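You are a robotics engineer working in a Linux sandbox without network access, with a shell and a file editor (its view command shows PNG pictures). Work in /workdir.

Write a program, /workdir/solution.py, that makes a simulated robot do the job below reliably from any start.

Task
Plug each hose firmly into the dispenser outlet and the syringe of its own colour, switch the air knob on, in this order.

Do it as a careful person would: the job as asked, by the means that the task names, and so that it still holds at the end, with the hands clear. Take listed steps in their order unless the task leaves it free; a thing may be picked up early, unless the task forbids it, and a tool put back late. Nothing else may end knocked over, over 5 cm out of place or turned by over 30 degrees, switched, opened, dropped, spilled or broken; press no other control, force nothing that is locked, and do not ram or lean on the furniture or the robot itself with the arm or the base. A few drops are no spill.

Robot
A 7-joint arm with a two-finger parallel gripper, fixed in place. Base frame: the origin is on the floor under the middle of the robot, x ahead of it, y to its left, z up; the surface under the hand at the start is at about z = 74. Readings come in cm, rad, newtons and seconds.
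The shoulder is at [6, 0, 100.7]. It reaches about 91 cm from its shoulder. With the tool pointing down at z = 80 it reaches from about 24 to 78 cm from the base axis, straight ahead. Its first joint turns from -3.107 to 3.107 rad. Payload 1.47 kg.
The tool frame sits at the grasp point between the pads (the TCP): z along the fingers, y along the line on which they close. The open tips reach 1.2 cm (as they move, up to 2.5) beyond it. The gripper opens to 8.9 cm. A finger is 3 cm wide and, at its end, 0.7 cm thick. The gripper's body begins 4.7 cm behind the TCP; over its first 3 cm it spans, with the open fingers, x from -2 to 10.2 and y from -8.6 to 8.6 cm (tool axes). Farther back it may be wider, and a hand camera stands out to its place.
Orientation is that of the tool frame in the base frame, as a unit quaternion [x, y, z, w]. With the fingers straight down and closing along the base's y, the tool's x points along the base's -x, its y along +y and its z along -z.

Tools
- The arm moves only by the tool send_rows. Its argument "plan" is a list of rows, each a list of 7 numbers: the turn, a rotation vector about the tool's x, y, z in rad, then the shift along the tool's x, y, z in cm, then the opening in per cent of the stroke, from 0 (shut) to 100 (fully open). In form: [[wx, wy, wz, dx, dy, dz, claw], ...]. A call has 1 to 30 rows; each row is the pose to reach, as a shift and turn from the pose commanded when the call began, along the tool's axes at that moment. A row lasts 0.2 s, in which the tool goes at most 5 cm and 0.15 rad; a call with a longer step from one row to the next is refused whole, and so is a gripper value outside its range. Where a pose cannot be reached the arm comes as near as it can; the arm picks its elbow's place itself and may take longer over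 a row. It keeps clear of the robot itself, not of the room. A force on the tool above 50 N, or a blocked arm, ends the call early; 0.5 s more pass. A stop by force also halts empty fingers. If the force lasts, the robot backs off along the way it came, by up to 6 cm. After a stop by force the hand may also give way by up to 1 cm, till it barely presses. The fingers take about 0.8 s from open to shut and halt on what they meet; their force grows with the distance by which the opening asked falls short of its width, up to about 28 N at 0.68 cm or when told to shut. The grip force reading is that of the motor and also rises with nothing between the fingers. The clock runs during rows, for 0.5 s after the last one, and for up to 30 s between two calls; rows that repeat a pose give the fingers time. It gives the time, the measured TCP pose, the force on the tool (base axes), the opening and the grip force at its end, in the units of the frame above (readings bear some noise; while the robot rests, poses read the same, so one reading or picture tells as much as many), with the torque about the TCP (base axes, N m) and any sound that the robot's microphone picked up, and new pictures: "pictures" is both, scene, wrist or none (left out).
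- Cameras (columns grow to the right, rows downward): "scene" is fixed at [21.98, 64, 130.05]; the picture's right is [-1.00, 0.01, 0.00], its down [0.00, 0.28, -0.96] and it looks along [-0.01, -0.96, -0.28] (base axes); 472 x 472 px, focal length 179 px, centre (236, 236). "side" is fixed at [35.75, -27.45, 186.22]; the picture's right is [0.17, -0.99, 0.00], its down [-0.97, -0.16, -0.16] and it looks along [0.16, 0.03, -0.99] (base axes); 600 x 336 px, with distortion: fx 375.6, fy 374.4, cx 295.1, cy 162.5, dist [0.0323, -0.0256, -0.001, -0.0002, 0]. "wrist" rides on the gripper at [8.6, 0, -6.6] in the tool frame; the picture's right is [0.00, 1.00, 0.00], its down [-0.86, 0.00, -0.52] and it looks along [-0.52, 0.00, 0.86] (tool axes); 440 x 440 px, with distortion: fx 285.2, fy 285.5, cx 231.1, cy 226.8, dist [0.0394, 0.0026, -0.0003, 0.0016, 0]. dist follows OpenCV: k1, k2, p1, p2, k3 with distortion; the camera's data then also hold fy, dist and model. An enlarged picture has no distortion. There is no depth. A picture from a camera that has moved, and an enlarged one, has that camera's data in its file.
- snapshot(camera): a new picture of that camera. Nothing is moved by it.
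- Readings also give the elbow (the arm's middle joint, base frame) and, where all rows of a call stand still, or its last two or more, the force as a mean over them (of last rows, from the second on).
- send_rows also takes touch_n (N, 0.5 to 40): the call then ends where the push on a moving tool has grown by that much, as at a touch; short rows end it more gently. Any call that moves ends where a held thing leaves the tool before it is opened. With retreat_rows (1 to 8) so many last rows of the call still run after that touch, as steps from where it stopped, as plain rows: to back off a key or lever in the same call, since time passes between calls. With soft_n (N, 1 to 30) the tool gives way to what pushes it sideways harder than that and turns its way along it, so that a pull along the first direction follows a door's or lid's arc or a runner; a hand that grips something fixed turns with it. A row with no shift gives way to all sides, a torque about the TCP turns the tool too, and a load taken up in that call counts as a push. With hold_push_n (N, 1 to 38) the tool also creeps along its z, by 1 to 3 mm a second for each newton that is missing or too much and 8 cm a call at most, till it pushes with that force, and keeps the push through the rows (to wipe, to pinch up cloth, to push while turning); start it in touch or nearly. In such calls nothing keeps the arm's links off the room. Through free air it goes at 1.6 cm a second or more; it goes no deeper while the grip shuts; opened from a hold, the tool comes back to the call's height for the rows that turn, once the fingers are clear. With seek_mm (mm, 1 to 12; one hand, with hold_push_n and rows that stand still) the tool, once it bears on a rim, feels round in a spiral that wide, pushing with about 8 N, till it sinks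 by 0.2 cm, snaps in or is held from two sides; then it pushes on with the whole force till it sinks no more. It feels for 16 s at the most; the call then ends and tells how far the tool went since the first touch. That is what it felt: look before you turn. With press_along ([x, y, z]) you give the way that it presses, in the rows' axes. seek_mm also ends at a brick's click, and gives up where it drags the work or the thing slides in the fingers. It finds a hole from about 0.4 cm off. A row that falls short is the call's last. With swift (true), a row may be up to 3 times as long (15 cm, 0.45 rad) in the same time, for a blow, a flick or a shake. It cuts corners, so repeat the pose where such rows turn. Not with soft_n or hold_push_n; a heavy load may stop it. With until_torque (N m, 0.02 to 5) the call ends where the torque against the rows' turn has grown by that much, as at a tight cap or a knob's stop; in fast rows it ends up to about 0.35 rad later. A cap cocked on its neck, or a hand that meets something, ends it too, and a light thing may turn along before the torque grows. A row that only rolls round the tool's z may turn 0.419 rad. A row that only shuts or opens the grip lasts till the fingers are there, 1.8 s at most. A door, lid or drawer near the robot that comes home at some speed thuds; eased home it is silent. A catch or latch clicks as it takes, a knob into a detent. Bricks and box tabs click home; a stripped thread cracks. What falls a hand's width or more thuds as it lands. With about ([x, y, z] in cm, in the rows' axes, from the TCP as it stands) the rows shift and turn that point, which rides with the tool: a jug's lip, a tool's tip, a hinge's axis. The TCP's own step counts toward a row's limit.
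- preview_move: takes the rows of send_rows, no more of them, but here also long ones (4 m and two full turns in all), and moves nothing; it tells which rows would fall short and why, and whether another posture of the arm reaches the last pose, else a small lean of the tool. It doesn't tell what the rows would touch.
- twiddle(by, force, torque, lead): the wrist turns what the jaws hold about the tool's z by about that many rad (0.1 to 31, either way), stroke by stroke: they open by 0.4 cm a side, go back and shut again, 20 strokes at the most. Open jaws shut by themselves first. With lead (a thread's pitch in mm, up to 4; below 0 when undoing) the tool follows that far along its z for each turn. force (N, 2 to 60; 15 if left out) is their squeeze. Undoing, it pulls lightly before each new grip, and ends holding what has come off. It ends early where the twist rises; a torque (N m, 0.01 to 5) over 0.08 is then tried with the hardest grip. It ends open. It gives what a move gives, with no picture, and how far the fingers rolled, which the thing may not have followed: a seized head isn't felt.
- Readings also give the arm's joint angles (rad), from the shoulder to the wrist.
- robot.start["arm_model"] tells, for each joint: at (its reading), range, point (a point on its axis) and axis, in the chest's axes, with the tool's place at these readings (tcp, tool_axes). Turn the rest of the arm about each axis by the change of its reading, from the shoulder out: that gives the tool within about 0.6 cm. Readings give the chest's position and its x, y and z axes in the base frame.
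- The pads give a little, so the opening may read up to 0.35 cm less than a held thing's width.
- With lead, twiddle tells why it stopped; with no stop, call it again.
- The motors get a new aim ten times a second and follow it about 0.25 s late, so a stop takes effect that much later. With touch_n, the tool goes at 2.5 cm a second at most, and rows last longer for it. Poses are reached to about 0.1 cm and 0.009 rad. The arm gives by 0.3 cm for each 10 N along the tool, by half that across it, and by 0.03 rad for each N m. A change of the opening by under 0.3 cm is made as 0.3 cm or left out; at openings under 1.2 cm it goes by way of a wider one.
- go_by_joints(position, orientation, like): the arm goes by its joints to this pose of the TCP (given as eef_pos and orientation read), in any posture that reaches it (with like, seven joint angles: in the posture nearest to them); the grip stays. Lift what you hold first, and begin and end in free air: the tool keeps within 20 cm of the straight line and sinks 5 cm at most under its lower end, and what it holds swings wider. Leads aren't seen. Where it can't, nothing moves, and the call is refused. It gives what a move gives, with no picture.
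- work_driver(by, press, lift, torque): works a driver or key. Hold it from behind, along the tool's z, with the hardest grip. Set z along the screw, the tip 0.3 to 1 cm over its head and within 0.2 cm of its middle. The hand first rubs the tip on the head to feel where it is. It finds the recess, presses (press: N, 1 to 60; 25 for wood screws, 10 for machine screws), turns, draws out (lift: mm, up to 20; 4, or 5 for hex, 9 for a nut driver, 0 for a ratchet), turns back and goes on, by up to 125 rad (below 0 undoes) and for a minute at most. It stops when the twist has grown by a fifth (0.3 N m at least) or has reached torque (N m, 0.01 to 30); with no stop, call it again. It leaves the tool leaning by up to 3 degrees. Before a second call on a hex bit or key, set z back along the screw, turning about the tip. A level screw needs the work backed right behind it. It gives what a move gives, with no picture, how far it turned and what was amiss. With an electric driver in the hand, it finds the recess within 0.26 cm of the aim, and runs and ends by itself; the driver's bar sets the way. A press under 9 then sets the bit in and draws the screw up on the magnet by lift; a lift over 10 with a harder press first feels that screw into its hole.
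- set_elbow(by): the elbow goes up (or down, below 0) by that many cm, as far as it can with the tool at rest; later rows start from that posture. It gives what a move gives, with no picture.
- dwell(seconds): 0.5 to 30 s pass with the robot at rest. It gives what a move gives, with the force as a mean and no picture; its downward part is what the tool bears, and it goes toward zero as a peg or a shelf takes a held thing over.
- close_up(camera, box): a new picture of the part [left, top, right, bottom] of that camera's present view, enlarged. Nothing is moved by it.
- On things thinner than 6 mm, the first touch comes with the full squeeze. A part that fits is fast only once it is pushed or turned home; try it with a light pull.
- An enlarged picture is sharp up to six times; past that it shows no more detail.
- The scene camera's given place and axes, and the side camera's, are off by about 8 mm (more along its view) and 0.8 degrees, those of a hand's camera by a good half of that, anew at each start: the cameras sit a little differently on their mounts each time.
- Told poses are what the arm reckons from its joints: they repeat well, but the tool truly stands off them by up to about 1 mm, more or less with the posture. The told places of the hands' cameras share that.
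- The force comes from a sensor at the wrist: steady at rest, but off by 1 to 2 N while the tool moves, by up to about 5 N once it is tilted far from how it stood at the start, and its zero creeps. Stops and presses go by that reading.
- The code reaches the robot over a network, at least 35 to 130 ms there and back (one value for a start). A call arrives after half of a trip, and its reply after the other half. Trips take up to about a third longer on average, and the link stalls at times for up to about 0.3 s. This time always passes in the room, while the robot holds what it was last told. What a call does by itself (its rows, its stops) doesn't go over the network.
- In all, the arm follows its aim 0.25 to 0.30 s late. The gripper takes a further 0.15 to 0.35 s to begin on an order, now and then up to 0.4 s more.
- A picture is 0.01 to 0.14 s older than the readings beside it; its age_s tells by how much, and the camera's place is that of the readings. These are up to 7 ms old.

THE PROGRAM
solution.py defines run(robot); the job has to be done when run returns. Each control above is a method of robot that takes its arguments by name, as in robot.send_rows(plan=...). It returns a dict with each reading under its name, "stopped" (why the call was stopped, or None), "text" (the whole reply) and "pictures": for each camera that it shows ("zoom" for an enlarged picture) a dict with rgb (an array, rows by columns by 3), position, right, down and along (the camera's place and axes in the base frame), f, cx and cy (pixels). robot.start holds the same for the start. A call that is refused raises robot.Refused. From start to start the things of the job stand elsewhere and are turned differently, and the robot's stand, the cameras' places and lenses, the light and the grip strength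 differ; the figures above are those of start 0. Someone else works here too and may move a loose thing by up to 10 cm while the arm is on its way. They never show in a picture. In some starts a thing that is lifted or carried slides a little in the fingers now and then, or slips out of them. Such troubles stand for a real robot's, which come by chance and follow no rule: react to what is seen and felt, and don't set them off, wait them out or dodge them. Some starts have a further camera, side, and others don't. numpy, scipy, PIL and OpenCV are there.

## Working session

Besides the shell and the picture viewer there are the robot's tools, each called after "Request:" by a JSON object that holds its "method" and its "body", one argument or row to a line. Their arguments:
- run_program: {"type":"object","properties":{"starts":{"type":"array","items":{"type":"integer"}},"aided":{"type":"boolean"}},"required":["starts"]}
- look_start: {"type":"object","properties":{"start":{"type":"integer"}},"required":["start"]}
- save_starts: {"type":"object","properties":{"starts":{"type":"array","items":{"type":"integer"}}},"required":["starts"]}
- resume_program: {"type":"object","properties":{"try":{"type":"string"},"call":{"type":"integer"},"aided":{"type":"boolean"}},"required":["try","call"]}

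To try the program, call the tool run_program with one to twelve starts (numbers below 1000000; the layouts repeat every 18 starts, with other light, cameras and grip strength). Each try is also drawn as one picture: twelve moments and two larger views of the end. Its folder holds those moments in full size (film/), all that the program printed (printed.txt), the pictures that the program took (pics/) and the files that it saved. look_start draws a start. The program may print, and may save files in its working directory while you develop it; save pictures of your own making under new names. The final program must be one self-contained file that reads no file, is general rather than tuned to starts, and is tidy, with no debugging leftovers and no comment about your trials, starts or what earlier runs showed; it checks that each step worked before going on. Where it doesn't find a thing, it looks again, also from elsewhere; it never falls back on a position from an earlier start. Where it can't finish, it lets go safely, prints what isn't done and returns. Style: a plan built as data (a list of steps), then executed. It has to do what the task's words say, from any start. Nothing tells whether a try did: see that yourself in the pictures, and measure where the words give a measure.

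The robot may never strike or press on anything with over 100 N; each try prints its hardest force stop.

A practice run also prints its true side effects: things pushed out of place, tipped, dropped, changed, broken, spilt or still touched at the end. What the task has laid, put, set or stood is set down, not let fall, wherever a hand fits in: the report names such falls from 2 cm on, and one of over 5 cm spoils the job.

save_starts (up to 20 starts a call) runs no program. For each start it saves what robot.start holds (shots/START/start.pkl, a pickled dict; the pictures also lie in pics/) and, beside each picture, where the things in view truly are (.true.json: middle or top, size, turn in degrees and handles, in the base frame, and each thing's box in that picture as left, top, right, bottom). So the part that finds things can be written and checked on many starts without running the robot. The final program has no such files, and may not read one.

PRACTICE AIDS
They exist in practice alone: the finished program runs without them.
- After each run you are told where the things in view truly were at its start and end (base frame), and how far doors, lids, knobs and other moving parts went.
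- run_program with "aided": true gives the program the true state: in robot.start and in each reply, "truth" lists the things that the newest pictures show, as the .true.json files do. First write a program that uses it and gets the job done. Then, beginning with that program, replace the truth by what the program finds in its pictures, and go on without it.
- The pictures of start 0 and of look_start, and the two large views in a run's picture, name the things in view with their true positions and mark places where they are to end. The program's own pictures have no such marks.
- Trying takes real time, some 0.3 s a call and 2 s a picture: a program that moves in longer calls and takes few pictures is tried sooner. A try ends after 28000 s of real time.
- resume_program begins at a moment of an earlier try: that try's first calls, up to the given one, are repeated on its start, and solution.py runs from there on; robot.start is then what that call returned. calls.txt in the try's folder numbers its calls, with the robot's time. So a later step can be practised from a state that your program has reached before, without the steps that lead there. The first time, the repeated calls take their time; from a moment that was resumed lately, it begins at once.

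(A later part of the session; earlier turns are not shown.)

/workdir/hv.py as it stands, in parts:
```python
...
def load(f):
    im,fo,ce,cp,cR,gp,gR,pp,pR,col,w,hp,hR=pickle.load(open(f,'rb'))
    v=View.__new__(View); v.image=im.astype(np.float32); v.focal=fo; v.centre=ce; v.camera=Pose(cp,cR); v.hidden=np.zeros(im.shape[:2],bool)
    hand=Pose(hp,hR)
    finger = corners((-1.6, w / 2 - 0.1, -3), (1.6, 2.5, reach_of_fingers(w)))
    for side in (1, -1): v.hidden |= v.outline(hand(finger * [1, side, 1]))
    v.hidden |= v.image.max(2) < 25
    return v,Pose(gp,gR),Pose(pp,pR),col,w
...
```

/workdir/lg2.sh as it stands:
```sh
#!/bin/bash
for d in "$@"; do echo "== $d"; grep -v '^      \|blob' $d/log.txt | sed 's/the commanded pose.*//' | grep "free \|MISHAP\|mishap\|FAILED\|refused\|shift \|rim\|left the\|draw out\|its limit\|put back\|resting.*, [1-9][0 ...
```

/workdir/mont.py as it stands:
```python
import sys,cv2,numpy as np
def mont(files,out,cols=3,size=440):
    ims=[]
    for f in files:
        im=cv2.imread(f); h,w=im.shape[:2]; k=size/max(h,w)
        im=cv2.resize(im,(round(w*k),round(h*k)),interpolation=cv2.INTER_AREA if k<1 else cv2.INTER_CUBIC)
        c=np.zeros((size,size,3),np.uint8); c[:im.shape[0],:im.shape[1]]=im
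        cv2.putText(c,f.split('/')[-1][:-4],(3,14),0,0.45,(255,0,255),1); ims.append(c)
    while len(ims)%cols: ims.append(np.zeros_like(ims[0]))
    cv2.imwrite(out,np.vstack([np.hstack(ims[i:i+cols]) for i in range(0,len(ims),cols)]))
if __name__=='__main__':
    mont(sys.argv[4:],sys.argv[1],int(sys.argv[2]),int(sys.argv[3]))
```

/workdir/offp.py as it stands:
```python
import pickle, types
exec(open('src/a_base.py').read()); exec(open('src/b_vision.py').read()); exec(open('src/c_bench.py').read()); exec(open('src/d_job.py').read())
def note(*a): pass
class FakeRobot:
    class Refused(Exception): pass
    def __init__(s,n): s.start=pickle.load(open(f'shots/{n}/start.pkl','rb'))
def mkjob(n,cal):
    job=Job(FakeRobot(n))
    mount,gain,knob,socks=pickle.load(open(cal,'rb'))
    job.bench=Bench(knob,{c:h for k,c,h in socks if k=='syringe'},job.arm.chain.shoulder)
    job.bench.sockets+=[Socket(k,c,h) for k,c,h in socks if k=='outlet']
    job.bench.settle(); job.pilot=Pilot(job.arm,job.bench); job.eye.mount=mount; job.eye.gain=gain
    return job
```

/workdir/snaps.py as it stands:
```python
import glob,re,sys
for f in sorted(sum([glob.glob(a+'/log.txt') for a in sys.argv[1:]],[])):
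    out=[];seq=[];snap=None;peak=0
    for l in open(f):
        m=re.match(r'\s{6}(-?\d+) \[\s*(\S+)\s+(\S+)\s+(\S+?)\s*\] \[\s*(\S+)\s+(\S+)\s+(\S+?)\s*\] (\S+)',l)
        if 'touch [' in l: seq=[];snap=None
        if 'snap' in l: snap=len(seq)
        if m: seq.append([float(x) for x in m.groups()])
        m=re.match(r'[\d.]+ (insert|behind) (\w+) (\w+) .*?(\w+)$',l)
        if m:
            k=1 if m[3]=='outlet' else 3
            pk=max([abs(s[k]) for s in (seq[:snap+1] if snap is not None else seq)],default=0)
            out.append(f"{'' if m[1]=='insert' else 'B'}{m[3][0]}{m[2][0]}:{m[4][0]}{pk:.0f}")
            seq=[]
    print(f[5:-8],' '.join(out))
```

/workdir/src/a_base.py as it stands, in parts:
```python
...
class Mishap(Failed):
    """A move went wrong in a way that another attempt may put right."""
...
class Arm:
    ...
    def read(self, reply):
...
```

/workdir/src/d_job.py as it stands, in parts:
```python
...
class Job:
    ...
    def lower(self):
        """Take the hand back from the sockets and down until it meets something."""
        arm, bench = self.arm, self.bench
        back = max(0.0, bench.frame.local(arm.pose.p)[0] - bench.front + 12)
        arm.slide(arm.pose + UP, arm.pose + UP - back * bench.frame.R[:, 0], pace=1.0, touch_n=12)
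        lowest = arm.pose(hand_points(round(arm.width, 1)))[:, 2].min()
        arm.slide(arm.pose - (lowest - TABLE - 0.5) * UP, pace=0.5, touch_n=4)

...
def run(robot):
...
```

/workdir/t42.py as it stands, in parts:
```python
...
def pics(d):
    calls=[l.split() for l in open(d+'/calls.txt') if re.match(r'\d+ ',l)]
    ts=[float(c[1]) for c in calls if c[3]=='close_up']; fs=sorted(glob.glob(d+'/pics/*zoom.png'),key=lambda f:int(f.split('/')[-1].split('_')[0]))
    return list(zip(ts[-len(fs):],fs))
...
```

```bash
cd /workdir && ./lg2.sh runs/043_start79 runs/043_start92; python snaps.py 'runs/043_*'; cat runs/043_start79/printed.txt; grep -n 'gap ' runs/043_start79/log.txt
```

```text
== runs/043_start79
79.5 free green syringe [ -4.6  -48.81  74.75] -84 False False
   shift [ -4.67 -48.12  74.75] -69 25 1.732 0.1 [-7.    0.01  0.  ] 6
113.6 free green syringe [-11.56 -48.88  74.77] -89 True False
113.6 free red syringe [  1.06 -40.73  74.76] -78 False False
   shift [-7.55  8.11 74.75] -80 56 1.732 0.1 [-13.14   3.94   0.  ] 6
157.3 free red syringe [ -7.1  -37.01  74.75] -92 False False
   shift [-12.78 -16.01  74.22] 109 0 0.45 0.1 [-7.91  3.86  0.  ] 6
185.7 free red syringe [-10.69 -30.78  74.74] -71 True False
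185.7 free yellow syringe [-23.96 -37.38  74.75] -90 True False
188.7 free green outlet [-9.85 -0.85 74.75] 98 True [(True, False)]
   shift [-9.83 -0.81 74.75] -67 40 1.732 0.1 [-3.23  0.03  0.  ] 6
217.8 free green outlet [-13.22  -0.63  74.75] 101 True [(True, True)]
292.5 free yellow outlet [-23.76  11.01  74.73] 91 True [(False, True)]
   shift [-23.73  10.99  74.75] 93 25 1.732 0.1 [-1.39  6.    0.  ] 6
319.4 free yellow outlet [-25.05  17.05  74.73] 77 True [(True, True)]
388.3 free red outlet [-20.87  15.49  74.73] 86 True [(True, True)]
436.9 free green syringe [-11.39 -49.25  74.77] -85 True [(True, True), (True, True), (True, True)]
   shift [-11.29 -30.5   74.74] -52 52 1.732 0.1 [-13.44   1.85   0.  ] 6
472.4 free green syringe [-11.41 -49.24  74.77] -85 True [(True, True), (True, True), (True, True)]
560.7 free red syringe [-25.28 -28.53  74.74] -74 True [(False, True), (False, True), (False, True)]
   resting 0.953 [((0.968), 40)]
   resting 0.957 [((0.962), 40)]
590.5 MISHAP the fingers did not get a clean hold
608.7 free red syringe [-24.64 -28.76  74.75] -69 True [(False, True), (False, True), (False, True)]
   shift [-24.86 -28.1   74.75] -70 -15 1.732 0.51 [2.8  0.78 0.  ] 6
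   mishap Mishap('the fingers did not get a clean hold')
642.6 free red syringe [-24.73 -29.13  74.74] -74 True [(False, True), (False, True), (False, True)]
642.6 FAILED plug the second syringe the red hose cannot be reached
661.5 free yellow syringe [-23.79 -33.73  74.73] -68 True [(True, True), (True, True), (True, True)]
757.4 free red syringe [-22.02 -31.46  74.73] -83 True [(True, True), (True, True), (True, True)]
== runs/043_start92
77.8 free green syringe [-19.03 -43.08  74.8 ] -107 True False
77.8 free red syringe [-12.33 -30.86  74.74] -72 True False
77.8 free yellow syringe [-23.77 -36.24  74.74] -86 True False
81.0 free green outlet [-8.42  4.04 74.79] 77 True [(True, False)]
   shift [-10.56  -6.64  74.22] -122 0 0.45 0.1 [-10.05  -3.92   0.  ] 6
112.4 free green outlet [-15.42   0.12  74.77] 50 True [(True, True)]
160.8 free yellow outlet [-27.6   12.2   74.73] 93 True [(False, True)]
   shift [-27.69  13.42  74.75] 95 12 1.732 0.1 [8.83 1.49 0.  ] 6
188.9 free yellow outlet [-19.06  13.74  74.75] 78 True [(False, True)]
   shift [-19.01  13.68  74.75] 76 -15 1.732 0.1 [ 2.96 -0.01  0.  ] 6
214.2 free yellow outlet [-16.29  13.7   74.74] 73 True [(False, True)]
   shift [-15.92  14.84  74.75] 74 12 1.732 0.1 [2.71 0.02 0.  ] 6
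   mishap Mishap('the fingers came down on something')
233.2 free yellow outlet [-16.21  13.7   74.74] 71 True [(False, True)]
   shift [-15.82  14.82  74.75] 73 25 1.732 0.1 [2.68 0.01 0.  ] 6
259.5 free yellow outlet [-13.39  13.8   74.74] 76 True [(False, True)]
   shift [-13.07  15.    74.75] 76 12 1.732 0.1 [-7.6   1.51  0.  ] 6
   mishap Mishap('the fingers came down on something')
278.4 free yellow outlet [-13.43  13.83  74.74] 75 True [(False, True)]
   shift [-13.07  15.02  74.75] 75 25 1.732 0.1 [-7.56  1.51  0.  ] 6
307.7 free yellow outlet [-20.82  15.16  74.73] 87 True [(False, True)]
   shift [-20.81  15.17  74.75] 88 0 1.732 0.1 [-2.8  0.   0. ] 6
334.9 free yellow outlet [-23.62  15.15  74.72] 89 True [(True, True)]
386.5 free red outlet [-5.93  3.37 74.76] 56 True [(True, False)]
   resting 0.971 [((0.975), 12)]
   shift [-14.77  -3.86  74.22] 158 0 0.45 0.1 [-5.84 -2.53  0.  ] 6
   mishap Mishap('the fingers came down on something')
415.0 free red outlet [-5.99  3.45 74.75] 52 True [(True, False)]
   shift [-17.08  -3.1   74.22] 163 12 0.45 0.1 [-3.52 -2.03  0.  ] 6
   mishap Mishap("the move was stopped: stopped in row 9: the force on the tool changed by as much as was asked; 
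443.7 free red outlet [-6.34  1.3  74.78] 37 True [(True, False)]
   shift [-17.68  -3.61  74.22] 159 25 0.45 0.1 [-2.92 -1.58  0.  ] 6
   mishap Mishap("the move was stopped: stopped in row 8: the force on the tool changed by as much as was asked; 
474.9 free red outlet [-6.66 -1.25 74.78] 22 True [(True, False)]
   shift [-17.54 -28.68  74.73] -62 -15 1.732 0.1 [-3.07 -3.72  0.  ] 6
516.9 free red outlet [-6.8  -1.41 74.77] 7 True [(True, False)]
   shift [-19.58 -32.94  74.77] -72 0 1.732 0.1 [-1.02 -3.71  0.  ] 6
547.0 free red outlet [-6.78 -1.37 74.75] 4 True [(True, False)]
   shift [-20.66 -36.58  74.81] -71 25 1.732 0.1 [ 0.   -3.72  0.  ] 6
578.5 free red outlet [-6.83 -1.2  74.77] 17 True [(True, False)]
   shift [-17.21  -6.85  74.23] -171 0 0.45 0.1 [-3.4  -1.91  0.  ] 6
613.0 free red outlet [-10.08  -2.8   74.75] 19 True [(False, False)]
   shift [-16.17  -5.9   74.22] -146 12 0.45 0.1 [-4.44  3.    0.  ] 6
643.2 free red outlet [-13.65  -0.16  74.75] 15 True [(True, True)]
689.4 free green syringe [-19.87 -45.82  74.78] -74 True [(True, True), (True, True), (True, True)]
   shift [-21.37 -38.25  74.81] -82 25 1.732 0.51 [-3.73  7.5   0.  ] 6
719.5 free green syringe [-20.14 -44.79  74.79] -83 True [(True, True), (True, True), (True, True)]
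803.6 free red syringe [-26.27 -33.27  74.76] -112 True [(False, True), (False, True), (False, True)]
   resting 0.977 [((0.978), 4)]
   shift [-26.79 -34.35  74.84] -116 12 1.732 0.1 [ 8.26 -3.08  0.  ] 7
851.7 free red syringe [-19.27 -36.2   74.78] -81 True [(True, True), (True, True), (True, True)]
936.5 free yellow syringe [-23.99 -34.1   74.74] -85 True [(True, True), (True, True), (True, True)]
043_start103 og:h20 oy:h20 or:h20 sg:h21 sr:h21 sy:s26 Bsy:h19
043_start66 og:h23 oy:h26 or:s26 Bor:h26 sg:s25 Bsg:h26 sr:h16 sy:s25 Bsy:h26
043_start73 og:h23 oy:h15 or:s15 Bor:h21 sg:h23 sr:h27 sy:h21
043_start76 og:h20 oy:h22 or:h19 sg:s27 Bsg:h23 sr:s25 Bsr:h27 sy:s26 Bsy:h27
043_start77 og:h22 oy:h19 or:h15 sg:s25 Bsg:h23 sr:h27 sy:h21
043_start79 og:s29 Bog:h27 oy:s14 Boy:h26 or:h15 sg:s25 Bsg:h27 sy:h21 sr:s24 Bsr:h27
043_start83 og:h19 oy:h15 or:h27 sg:h16 sr:h24 sy:h21
043_start84 og:h23 oy:h20 or:h19 sg:s26 Bsg:h26 sr:h20 sy:h17
043_start85 og:h26 oy:h20 or:h27 sg:h16 sr:h17 sy:h20
043_start91 og:s28 Bog:h35 oy:h23 or:h20 sg:h17 sr:h25 sy:h25
043_start92 og:h26 oy:h25 or:h23 sg:s28 Bsg:h27 sr:s26 Bsr:h26 sy:h21
043_start93 og:s27 Bog:h27 oy:h23 or:s13 Bor:h25 sg:h17 sr:h21 sy:h17
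272:   gap red syringe [0.25 0.18 0.16] 0.0
273:   gap red syringe [ 0.01  0.14 -0.08] 0.0
274:   gap red syringe [ 1.06  0.   -0.03] 0.0
275:   gap yellow syringe [0.04 0.03 0.05] 0.98
276:   gap green syringe [0.   0.06 0.06] 0.98
277:   gap red outlet [ 0.06 -0.01 -0.  ] 1.0
278:   gap yellow outlet [ 0.04 -0.05  0.  ] 0.99
279:   gap green outlet [ 0.01 -0.04 -0.01] 1.0
318:   gap red syringe [-0.31  0.09  0.13] 0.99
319:   gap red syringe [-0.37  0.06  0.01] 0.99
320:   gap red syringe [-0.41  0.03  0.04] 0.99
321:   gap yellow syringe [0.11 0.05 0.05] 0.99
322:   gap green syringe [-0.02  0.04 -0.  ] 0.99
323:   gap red outlet [ 0.06 -0.04 -0.  ] 1.0
324:   gap yellow outlet [ 0.04 -0.04  0.  ] 0.99
325:   gap green outlet [ 0.03 -0.04 -0.01] 1.0
```

```bash
cd /workdir && awk '/free red syringe/{n++} n>=2' runs/043_start79/log.txt | grep -v blob | awk '/insert red syringe/{f=1} {a[NR]=$0} END{for(i=1;i<=NR;i++) print a[i]}' | grep -n -B45 -A45 'insert red syringe' | cut -c1-170 | head -150
```

```text
178-   width 1.68
179-   inspect [-0.03  0.01 -0.  ] [ 0.   -0.08  0.01] 0.977 1.68 tip [-0.03  0.01  0.  ]
180-   carry 9 [array([-24.45, -32.06,  79.5 ]), array([-18.65, -33.15,  89.13]), array([-12.85, -34.24,  94.76]), array([ -6.85, -34.24,  94.76])]
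181-   inspect [-0.02  0.01 -0.  ] [ 0.   -0.06  0.02] 0.986 1.68 tip [-0.02  0.01  0.  ]
182-      touch [-0.97  0.95  1.91] [-0.01  0.02 -0.11]
183-      5 [-0.71  0.13  4.81] [-0.03  0.02 -0.2 ] 1.68
184-      10 [ 1.76 -1.12  8.12] [-0.05  0.03 -0.3 ] 1.68
185-      14 [ 0.72 -0.3  12.29] [-0.06  0.02 -0.42] 1.68
186-      18 [ 0.13 -0.25 17.4 ] [-0.03  0.03 -0.5 ] 1.68
187-      22 [ 0.51 -0.65 21.42] [-0.04  0.03 -0.55] 1.68
188-   ! 701.1 None ['heard: snap']
189-      25 [ 1.75 -1.3  19.12] [-0.06  0.02 -1.03] 1.68
190-      29 [ 1.6  -0.76 28.11] [-0.06  0.   -1.1 ] 1.68
191-      4 [-1.28  1.18  4.78] [-0.07 -0.01 -1.11] 1.68
192-      0 [-2.39  0.67 -0.36] [-0.07 -0.01 -1.11] 1.68
193-      -4 [ 0.02  0.27 -7.25] [-0.07  0.   -1.1 ] 1.68
194-      0 [ 0.49 -0.56  0.95] [-0.06  0.   -1.11] 1.68
195-708.6 insert yellow syringe (0, 0) home
196-   gap red syringe [0.25 0.18 0.16] 0.0
197-   gap red syringe [ 0.01  0.14 -0.08] 0.0
198-   gap red syringe [ 1.06  0.   -0.03] 0.0
199-   gap yellow syringe [0.04 0.03 0.05] 0.98
200-   gap green syringe [0.   0.06 0.06] 0.98
201-   gap red outlet [ 0.06 -0.01 -0.  ] 1.0
202-   gap yellow outlet [ 0.04 -0.05  0.  ] 0.99
203-   gap green outlet [ 0.01 -0.04 -0.01] 1.0
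204-   no view -80 55 36
205-757.4 free red syringe [-22.02 -31.46  74.73] -83 True [(True, True), (True, True), (True, True)]
206-   resting 0.988 [(np.float64(0.988), 0)]
207-   relook [-0.07 -0.02 -0.01] 0.9998991871252642 [] [42.49 42.75 74.74] -82.54225371047946
208-   resting 0.989 [(np.float64(0.989), 0)]
209-   down [-0.02  0.12 -0.01] [-3.9  3.6 -1.9]
210-   width 1.6
211-   inspect [ 0.01 -0.02 -0.  ] [ 0.   -0.07 -0.01] 0.989 1.6 tip [ 0.01 -0.02  0.  ]
212-   carry 0 [array([-22.14, -29.77,  79.5 ]), array([-12.71, -27.71,  94.72]), array([ -6.71, -27.71,  94.72])]
213-   inspect [-0.01  0.15  0.  ] [-0.    0.01  0.  ] 0.991 1.6 tip [-0.01  0.15 -0.  ]
214-      touch [-0.37  0.46  3.11] [ 0.05 -0.01 -0.13]
215-      5 [-0.82 -0.17  4.92] [ 0.02  0.02 -0.22] 1.6
216-      10 [ 1.41 -0.08  8.38] [ 0.03  0.   -0.34] 1.6
217-      14 [ 0.61 -0.91 11.99] [ 0.    0.01 -0.44] 1.6
218-      18 [-0.21 -0.67 17.37] [ 0.02 -0.   -0.54] 1.6
219-      22 [ 0.06 -0.02 20.42] [-0.03 -0.   -0.68] 1.6
220-      25 [-1.06 -0.49 23.57] [-0.16 -0.04 -0.86] 1.48
221-      4 [-1.15  0.54  4.96] [-0.16 -0.04 -0.86] 1.48
222-      0 [ 0.33  0.99 -2.18] [-0.16 -0.04 -0.85] 1.48
223:800.0 insert red syringe (0, 0) stiff
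224-   ferrule 0.67
225-      touch [-0.91  0.33  2.48] [-0.01 -0.02  0.  ]
226-      8 [-0.48 -0.18  7.22] [-0.01 -0.03  0.  ] 0.67
227-      15 [-0.36 -0.97 15.07] [-0.03 -0.05 -0.07] 0.67
228-      22 [-2.19 -0.87 21.06] [-0.12 -0.06 -0.13] 0.67
229-      27 [-1.95 -1.7  26.81] [-0.08 -0.04 -0.16] 0.64
230-   ! 816.8 None ['heard: snap']
231-      31 [ 7.92 -3.29 23.45] [ 0.35  0.28 -0.73] 0.31
232-      35 [12.4  -1.98 34.46] [ 0.28  0.24 -0.76] 0.31
233-      4 [-0.18 -0.66  5.05] [ 0.4   0.06 -0.61] 0.31
234-      0 [-0.75  0.11  1.16] [ 0.4  -0.01 -0.5 ] 0.31
235-      -4 [-1.    0.15 -1.15] [ 0.48 -0.09 -0.19] 0.28
236-      0 [ 0.01  0.64 -2.24] [ 0.52 -0.15 -0.14] 0.28
237-825.2 behind red syringe home
238-   gap red syringe [-0.31  0.09  0.13] 0.99
239-   gap red syringe [-0.37  0.06  0.01] 0.99
240-   gap red syringe [-0.41  0.03  0.04] 0.99
241-   gap yellow syringe [0.11 0.05 0.05] 0.99
242-   gap green syringe [-0.02  0.04 -0.  ] 0.99
243-   gap red outlet [ 0.06 -0.04 -0.  ] 1.0
244-   gap yellow outlet [ 0.04 -0.04  0.  ] 0.99
245-   gap green outlet [ 0.03 -0.04 -0.01] 1.0
246-   knob width 3.16 [-0.44 -0.79  0.17] 90.13377972629635
247-   turned [0.11, 0.13, 0.54] [ 2.1 -0.8 -0.4] None
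248-   left -0.3146536280882875
```

```bash
cd /workdir && cat > pf.py <<'E'
# pf.py run t0 t1 fmin fmax cols size : pictures in a time window, by focal length
exec(open('t42.py').read().split("if __name__")[0])
import subprocess
d=sys.argv[1]; t0,t1,f0,f1=map(float,sys.argv[2:6])
P=[(t,f) for t,f in pics(d) if t0<t<t1 and f0<json.load(open(f[:-4]+'.json'))['f']<f1]
print([(t,f.split('/')[-1][:3]) for t,f in P])
subprocess.run(['python','mont.py','m.png',sys.argv[6],sys.argv[7],*[f for _,f in P]])
E
python pf.py runs/043_start79 558 665 0 5000 4 330; grep -n 'resting\|down\|width\|relook' runs/043_start79/log.txt | sed -n '/0.953/,+14p' | cut -c1-150
```

```text
[(560.8, '384'), (561.3, '385'), (572.1, '388'), (598.0, '398'), (600.8, '400'), (604.3, '402'), (608.8, '405'), (609.2, '406'), (609.4, '407'), (631.3, '419'), (634.8, '421'), (638.3, '423'), (642.7, '426'), (643.1, '427'), (643.4, '428'), (650.0, '432'), (653.5, '434'), (657.0, '437'), (661.5, '440'), (662.0, '441'), (662.4, '442')]
215:   resting 0.953 [(np.float64(0.968), 40)]
217:   relook [-0.19 -0.14 -0.8 ] 0.6320699851385821 [] [39.68 39.55 74.84] -71.44652953997834
218:   resting 0.957 [(np.float64(0.962), 40)]
220:   down [0.02 0.02 0.06] [-0.7  1.4 -0.7]
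221:   width 0.0
229:   resting 0.989 [(np.float64(0.989), 0)]
231:   down [-0.01 -0.02  0.07] [ 0.1 -0.8  0.5]
232:   width 1.01
240:   resting 0.985 [(np.float64(0.985), 0)]
248:   resting 0.986 [(np.float64(0.986), 0)]
250:   relook [-0.04 -0.07 -0.11] 0.9997070985950088 [] [44.8  40.95 74.64] -67.10168379388504
251:   resting 0.983 [(np.float64(0.983), 0)]
253:   down [-0.11  0.04  0.1 ] [-3.1  4.  -2.7]
254:   width 1.68
285:   resting 0.988 [(np.float64(0.988), 0)]
```

View /workdir/m.png

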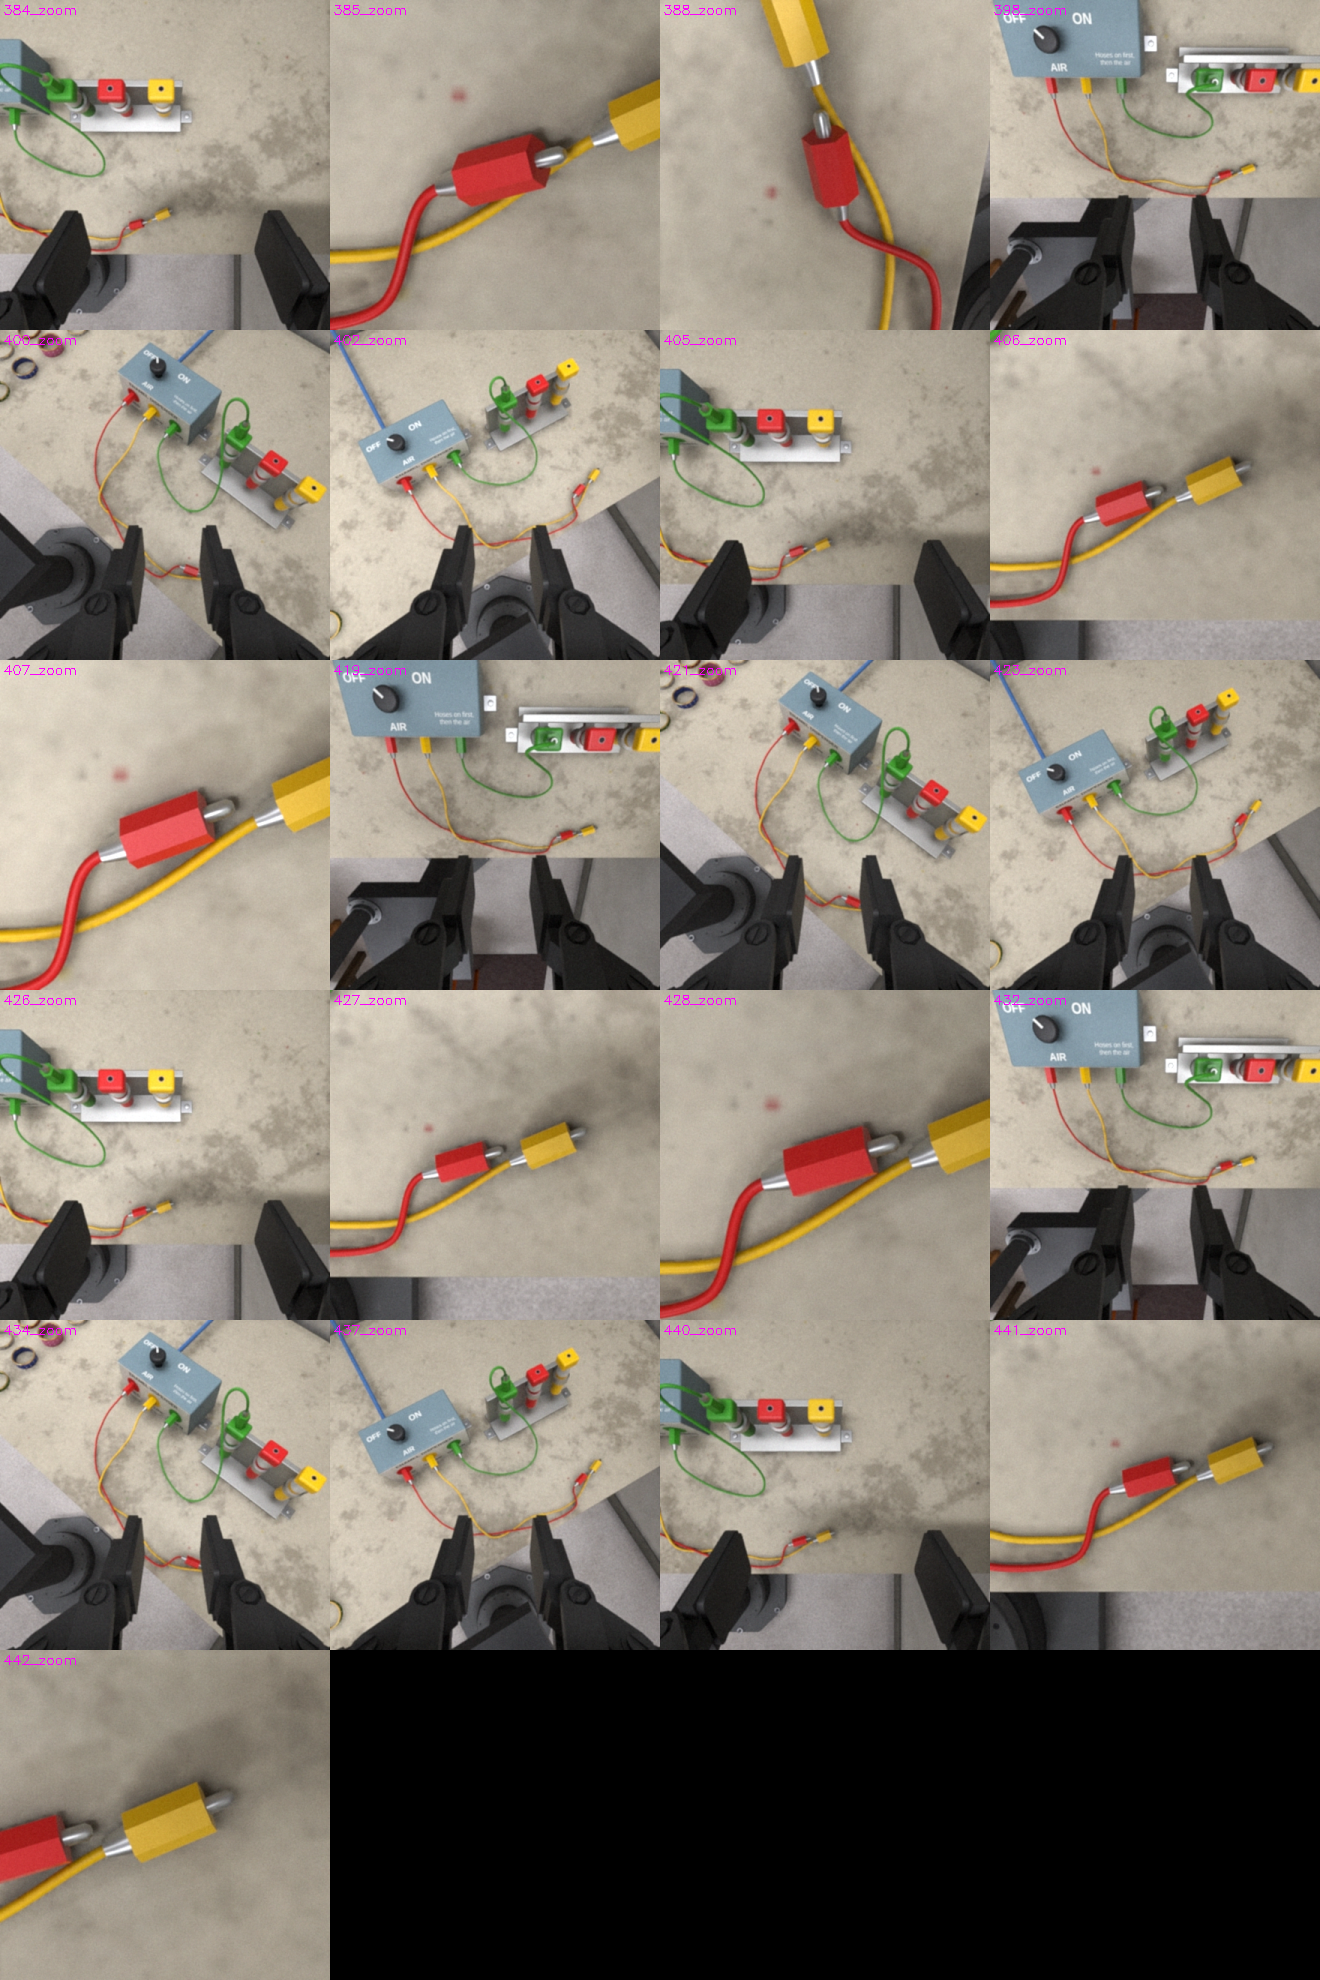

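```bash
cd /workdir && python pf.py runs/043_start92 158 336 1200 5000 4 330 && cp m.png m1.png && python pf.py runs/043_start92 384 645 0 400 4 400; grep -A3 'shift' runs/043_start92/log.txt | grep 'down\|width\|!' | cut -c1-100
```

```text
[(161.1, '133'), (189.2, '151'), (214.5, '168'), (233.6, '181'), (259.8, '198'), (278.7, '211'), (308.0, '229'), (335.2, '247')]
[(386.6, '284'), (415.1, '297'), (443.8, '314'), (472.6, '330'), (474.9, '332'), (484.5, '335'), (515.5, '351'), (517.0, '353'), (520.7, '357'), (547.1, '371'), (550.5, '375'), (577.0, '389'), (578.6, '391'), (582.2, '395'), (613.1, '411'), (643.3, '427')]
   ! 92.3 stopped in row 9: the force on the tool changed by as much as was asked; the commanded pos
   down [0.06 0.08 0.03] [-0.1 -0.3  0.6]
   width 0.31
   down [0.   0.07 0.06] [0.5 0.  0. ]
   width 1.67
   ! 179.9 stopped in row 6: the force on the tool changed by as much as was asked; the commanded po
   down [-0.01  0.08 -0.  ] [ 0.1 -0.2  0.1]
   width 1.5
   ! 205.2 stopped in row 7: the force on the tool changed by as much as was asked; the commanded po
   ! 224.4 stopped in row 8: the force on the tool changed by as much as was asked; the commanded po
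   down [0.03 0.11 0.39] [0.2 0.  1.4]
   mishap Mishap('the fingers came down on something')
   down [ 0.03 -0.06  0.11] [ 0.5 -0.1  2.5]
   width 1.67
   ! 269.6 stopped in row 8: the force on the tool changed by as much as was asked; the commanded po
   down [-0.01 -0.01  0.39] [-0.2 -0.2  0.9]
   mishap Mishap('the fingers came down on something')
   ! 289.1 stopped in row 8: the force on the tool changed by as much as was asked; the commanded po
   down [-0.01  0.02  0.1 ] [0.2 0.  0.6]
   width 1.67
   ! 318.1 stopped in row 8: the force on the tool changed by as much as was asked; the commanded po
   down [ 0.01  0.02 -0.01] [ 0.4 -0.3  0.5]
   width 1.67
   ! 404.6 stopped in row 8: the force on the tool changed by as much as was asked; the commanded po
   down [0.13 0.2  0.6 ] [0.3 0.5 1.6]
   mishap Mishap('the fingers came down on something')
   ! 427.5 stopped in row 9: the force on the tool changed by as much as was asked; the commanded po
   down [ 0.04 -0.01  0.04] [ 0.8 -0.5  0.2]
   width 0.31
   ! 456.4 stopped in row 9: the force on the tool changed by as much as was asked; the commanded po
   down [ 0.01 -0.06 -0.  ] [ 1.5 -0.6  0.3]
   width 0.31
   ! 498.2 stopped in row 8: the force on the tool changed by as much as was asked; the commanded po
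   down [ 0.04 -0.02  0.2 ] [ 0.2 -0.1  0.9]
   width 1.5
   down [0.01 0.01 0.02] [ 0.2 -0.3  0. ]
   width 1.67
   down [-0.07  0.04 -0.01] [-0.3 -0.1  1.4]
   width 1.67
   ! 567.7 stopped in row 7: the force on the tool changed by as much as was asked; the commanded po
   ! 594.7 stopped in row 8: the force on the tool changed by as much as was asked; the commanded po
   down [0.03 0.06 0.04] [ 0.1 -0.4  0.5]
   width 0.31
   ! 624.4 stopped in row 8: the force on the tool changed by as much as was asked; the commanded po
   down [ 0.01 -0.07  0.03] [ 0.5 -0.3  0.5]
   width 0.31
   down [-0.01  0.03 -0.02] [ 0.  -0.4  0.7]
   width 1.67
   ! 709.9 stopped in row 7: the force on the tool changed by as much as was asked; the commanded po
   down [0.03 0.01 0.06] [ 0.4 -0.4  0.2]
   width 1.67
```

View /workdir/m1.png

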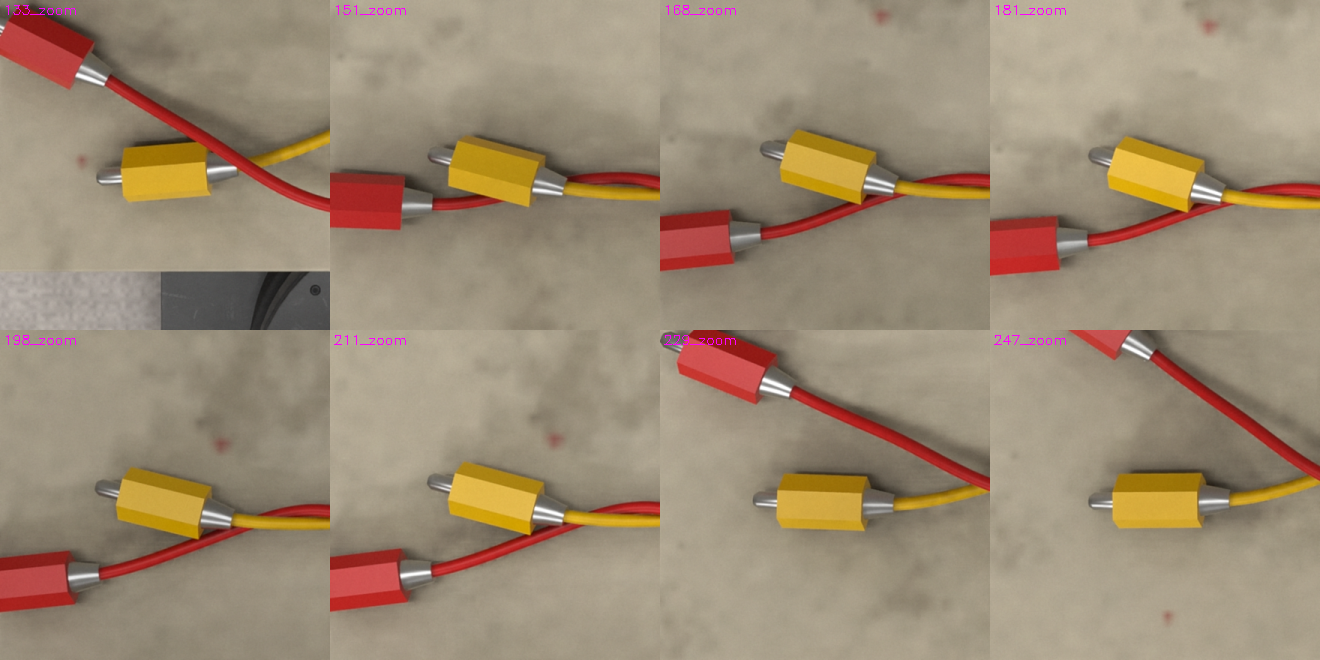

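View /workdir/m.png

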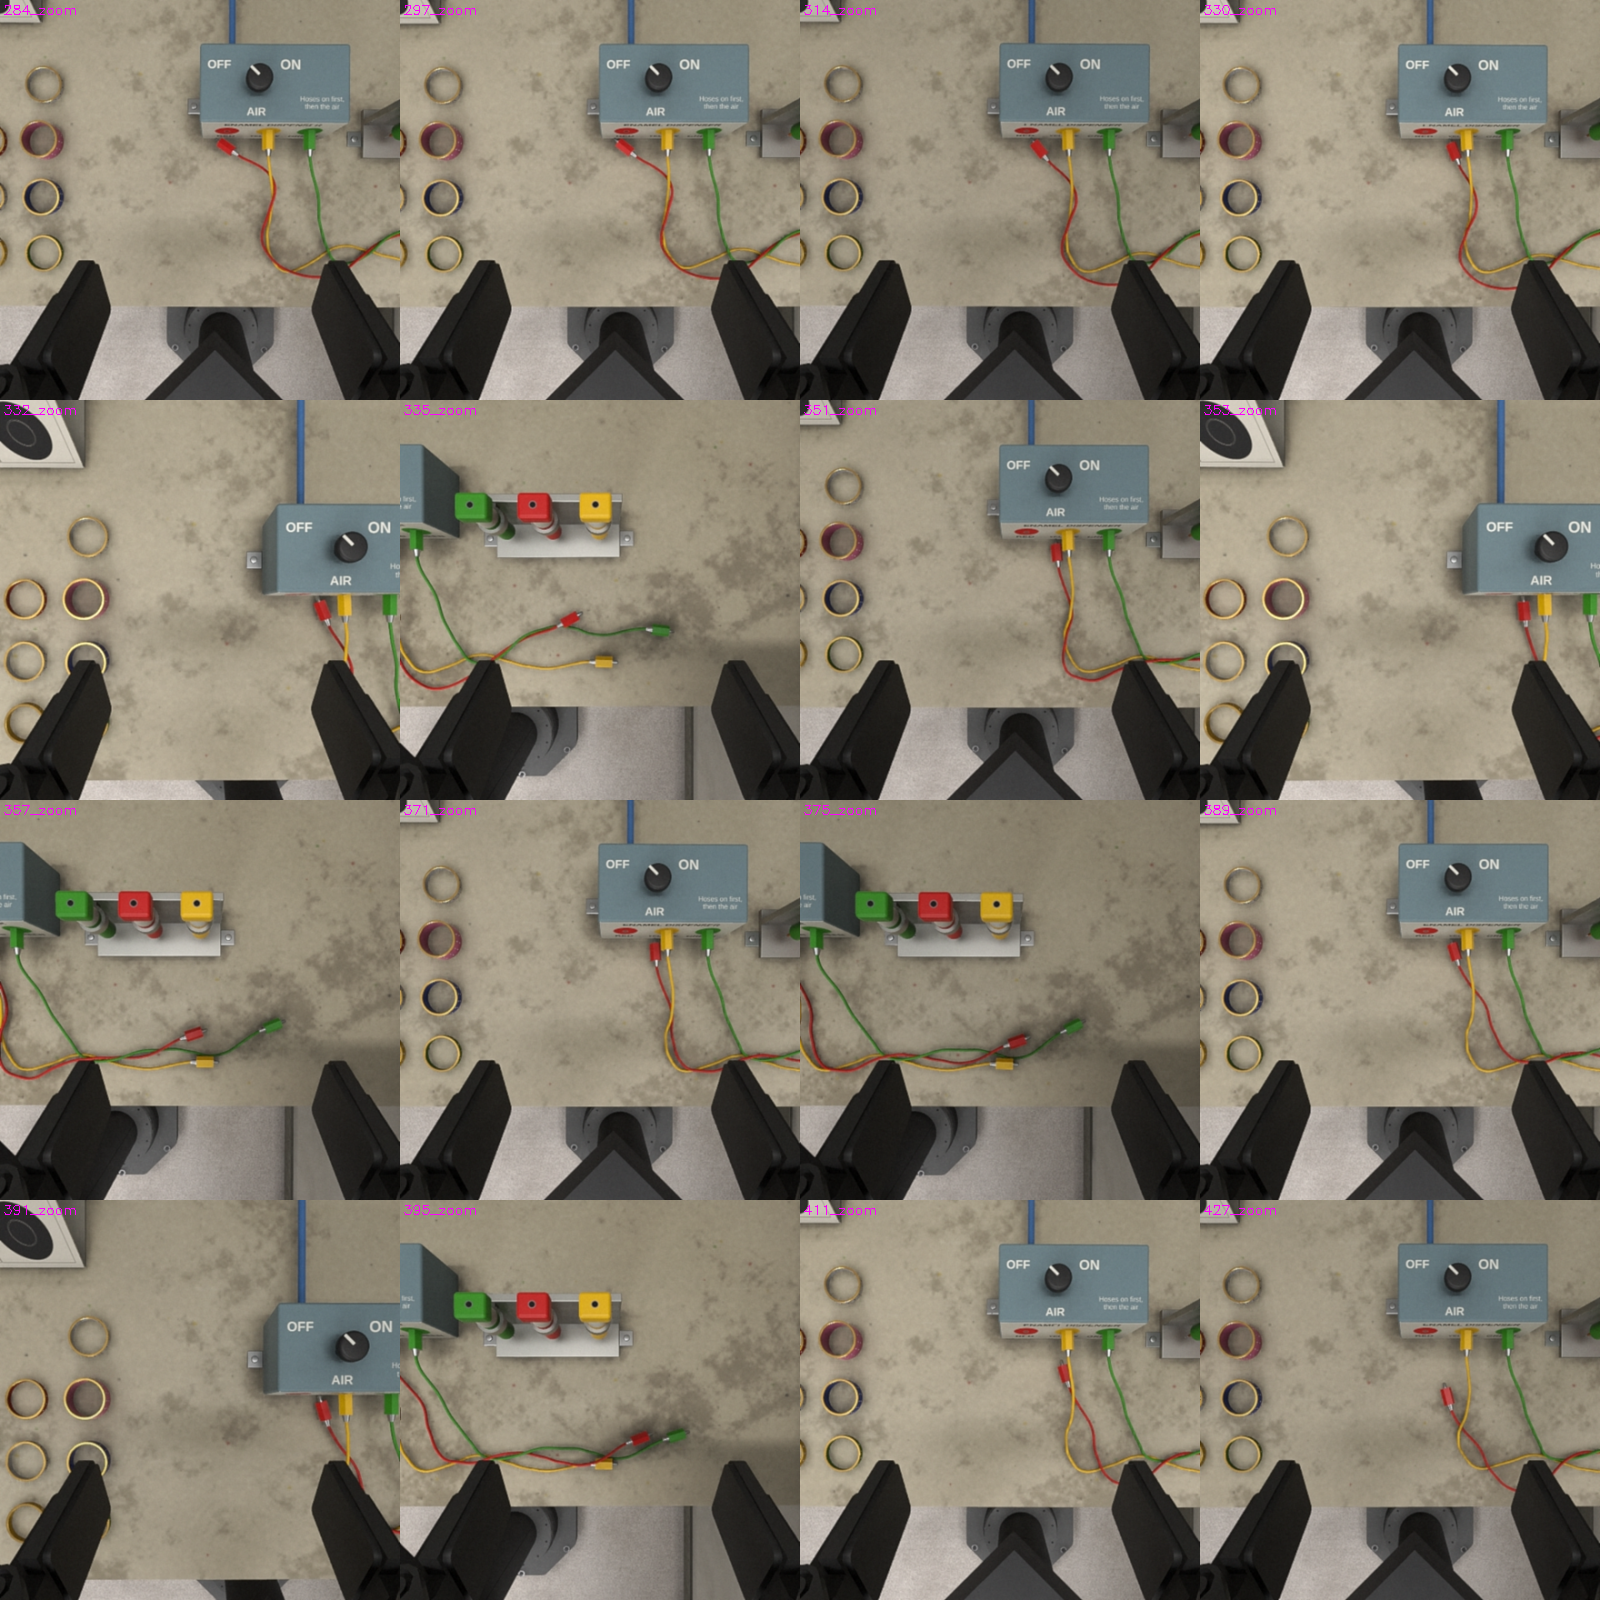

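```bash
cd /workdir && cat > cnt.py <<'E'
import glob,re,sys,collections
rows=collections.defaultdict(list)
for f in sorted(sum([glob.glob(a+'/log.txt') for a in sys.argv[1:]],[])):
    n=int(f.split('start')[1].split('/')[0]); c=collections.Counter(); cur=None
    for l in open(f):
        m=re.match(r'[\d.]+ free (\w+) (\w+) .*?(False|\])\s*$',l)
        if m: cur=('u' if m[3]=='False' else m[2][0])+m[1][0]
        if l.startswith('   shift'): c[cur]+=1
        if 'mishap' in l.lower() and 'Mishap(' in l or 'MISHAP' in l: c['M']+=1
        if 'FAILED' in l: c['F']+=1
    rows[n%18].append(f"{f[5:8]}/{n}:"+','.join(f'{k}{v}' for k,v in c.items()))
for k in sorted(rows): print(k,'  '.join(rows[k]))
E
python cnt.py 'runs/03[3-6]_*' 'runs/04[2-9]_*'
```

```text
0 034/36:sg1,sr1  036/54:sg1,sr1
1 035/37:F1,or8,M9,sr7  036/55:ur1,or2,sr1  042/73:ur4,M4,F5  043/73:ur1,or2,sr1  043/91:ur1,or2,sr1
2 035/38:og1,sg1,sr1  036/56:og1,sg1,sr1  043/92:og1,oy7,M5,or8,sg1,sr1
3 035/39:sg1  036/57:sg1  043/93:
4 035/40:or1,sg1,sr2,M1  042/58:M1,or1,sg1,sr2  043/76:or1,sg1
5 035/41:sr1  042/59:M1,sg1,sr1  043/77:sr1
6 035/42:ur1,or1,sg1  036/60:ur1,or1,sg1
7 036/43:ug1,ur2,og1,oy1,sg1,sr1  043/79:ug1,ur2,og1,oy1,sg1,M2,sr1,F1
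8 036/44:M1,oy1,sg1,sr1  042/62:M3,oy3,sg1,sr1
9 035/45:or1  042/63:or1
10 033/46:M3,oy1  042/64:oy1
11 034/47:og2,M1,sg1  042/65:og1,sg2,sr1  043/83:og1,sg1
12 036/48:or1,sg1,sr1  042/66:or1,sg8,M3  043/66:or1,sg2,M1,sr1  043/84:or1,sg1,sr1
13 034/67:sg1,sr2  042/85:sg5,F4  043/103:sg1,sr1  043/85:sg1,sr1
14 036/50:M2  042/68:M2
15 033/51:ur1,og2,or1,sg15,M11,F4  034/69:ur1,og2,or1,M1,sg1  035/87:ur1,og2,or1,M3,sg6  036/105:ur1,og2,or1,M19,F3,sg5  042/123:ur1,og2,or1,sg1  042/141:ur1,og2,or1,sg1
16 036/52:M1,sr1
17 036/53:ug1,og1,sg4
```

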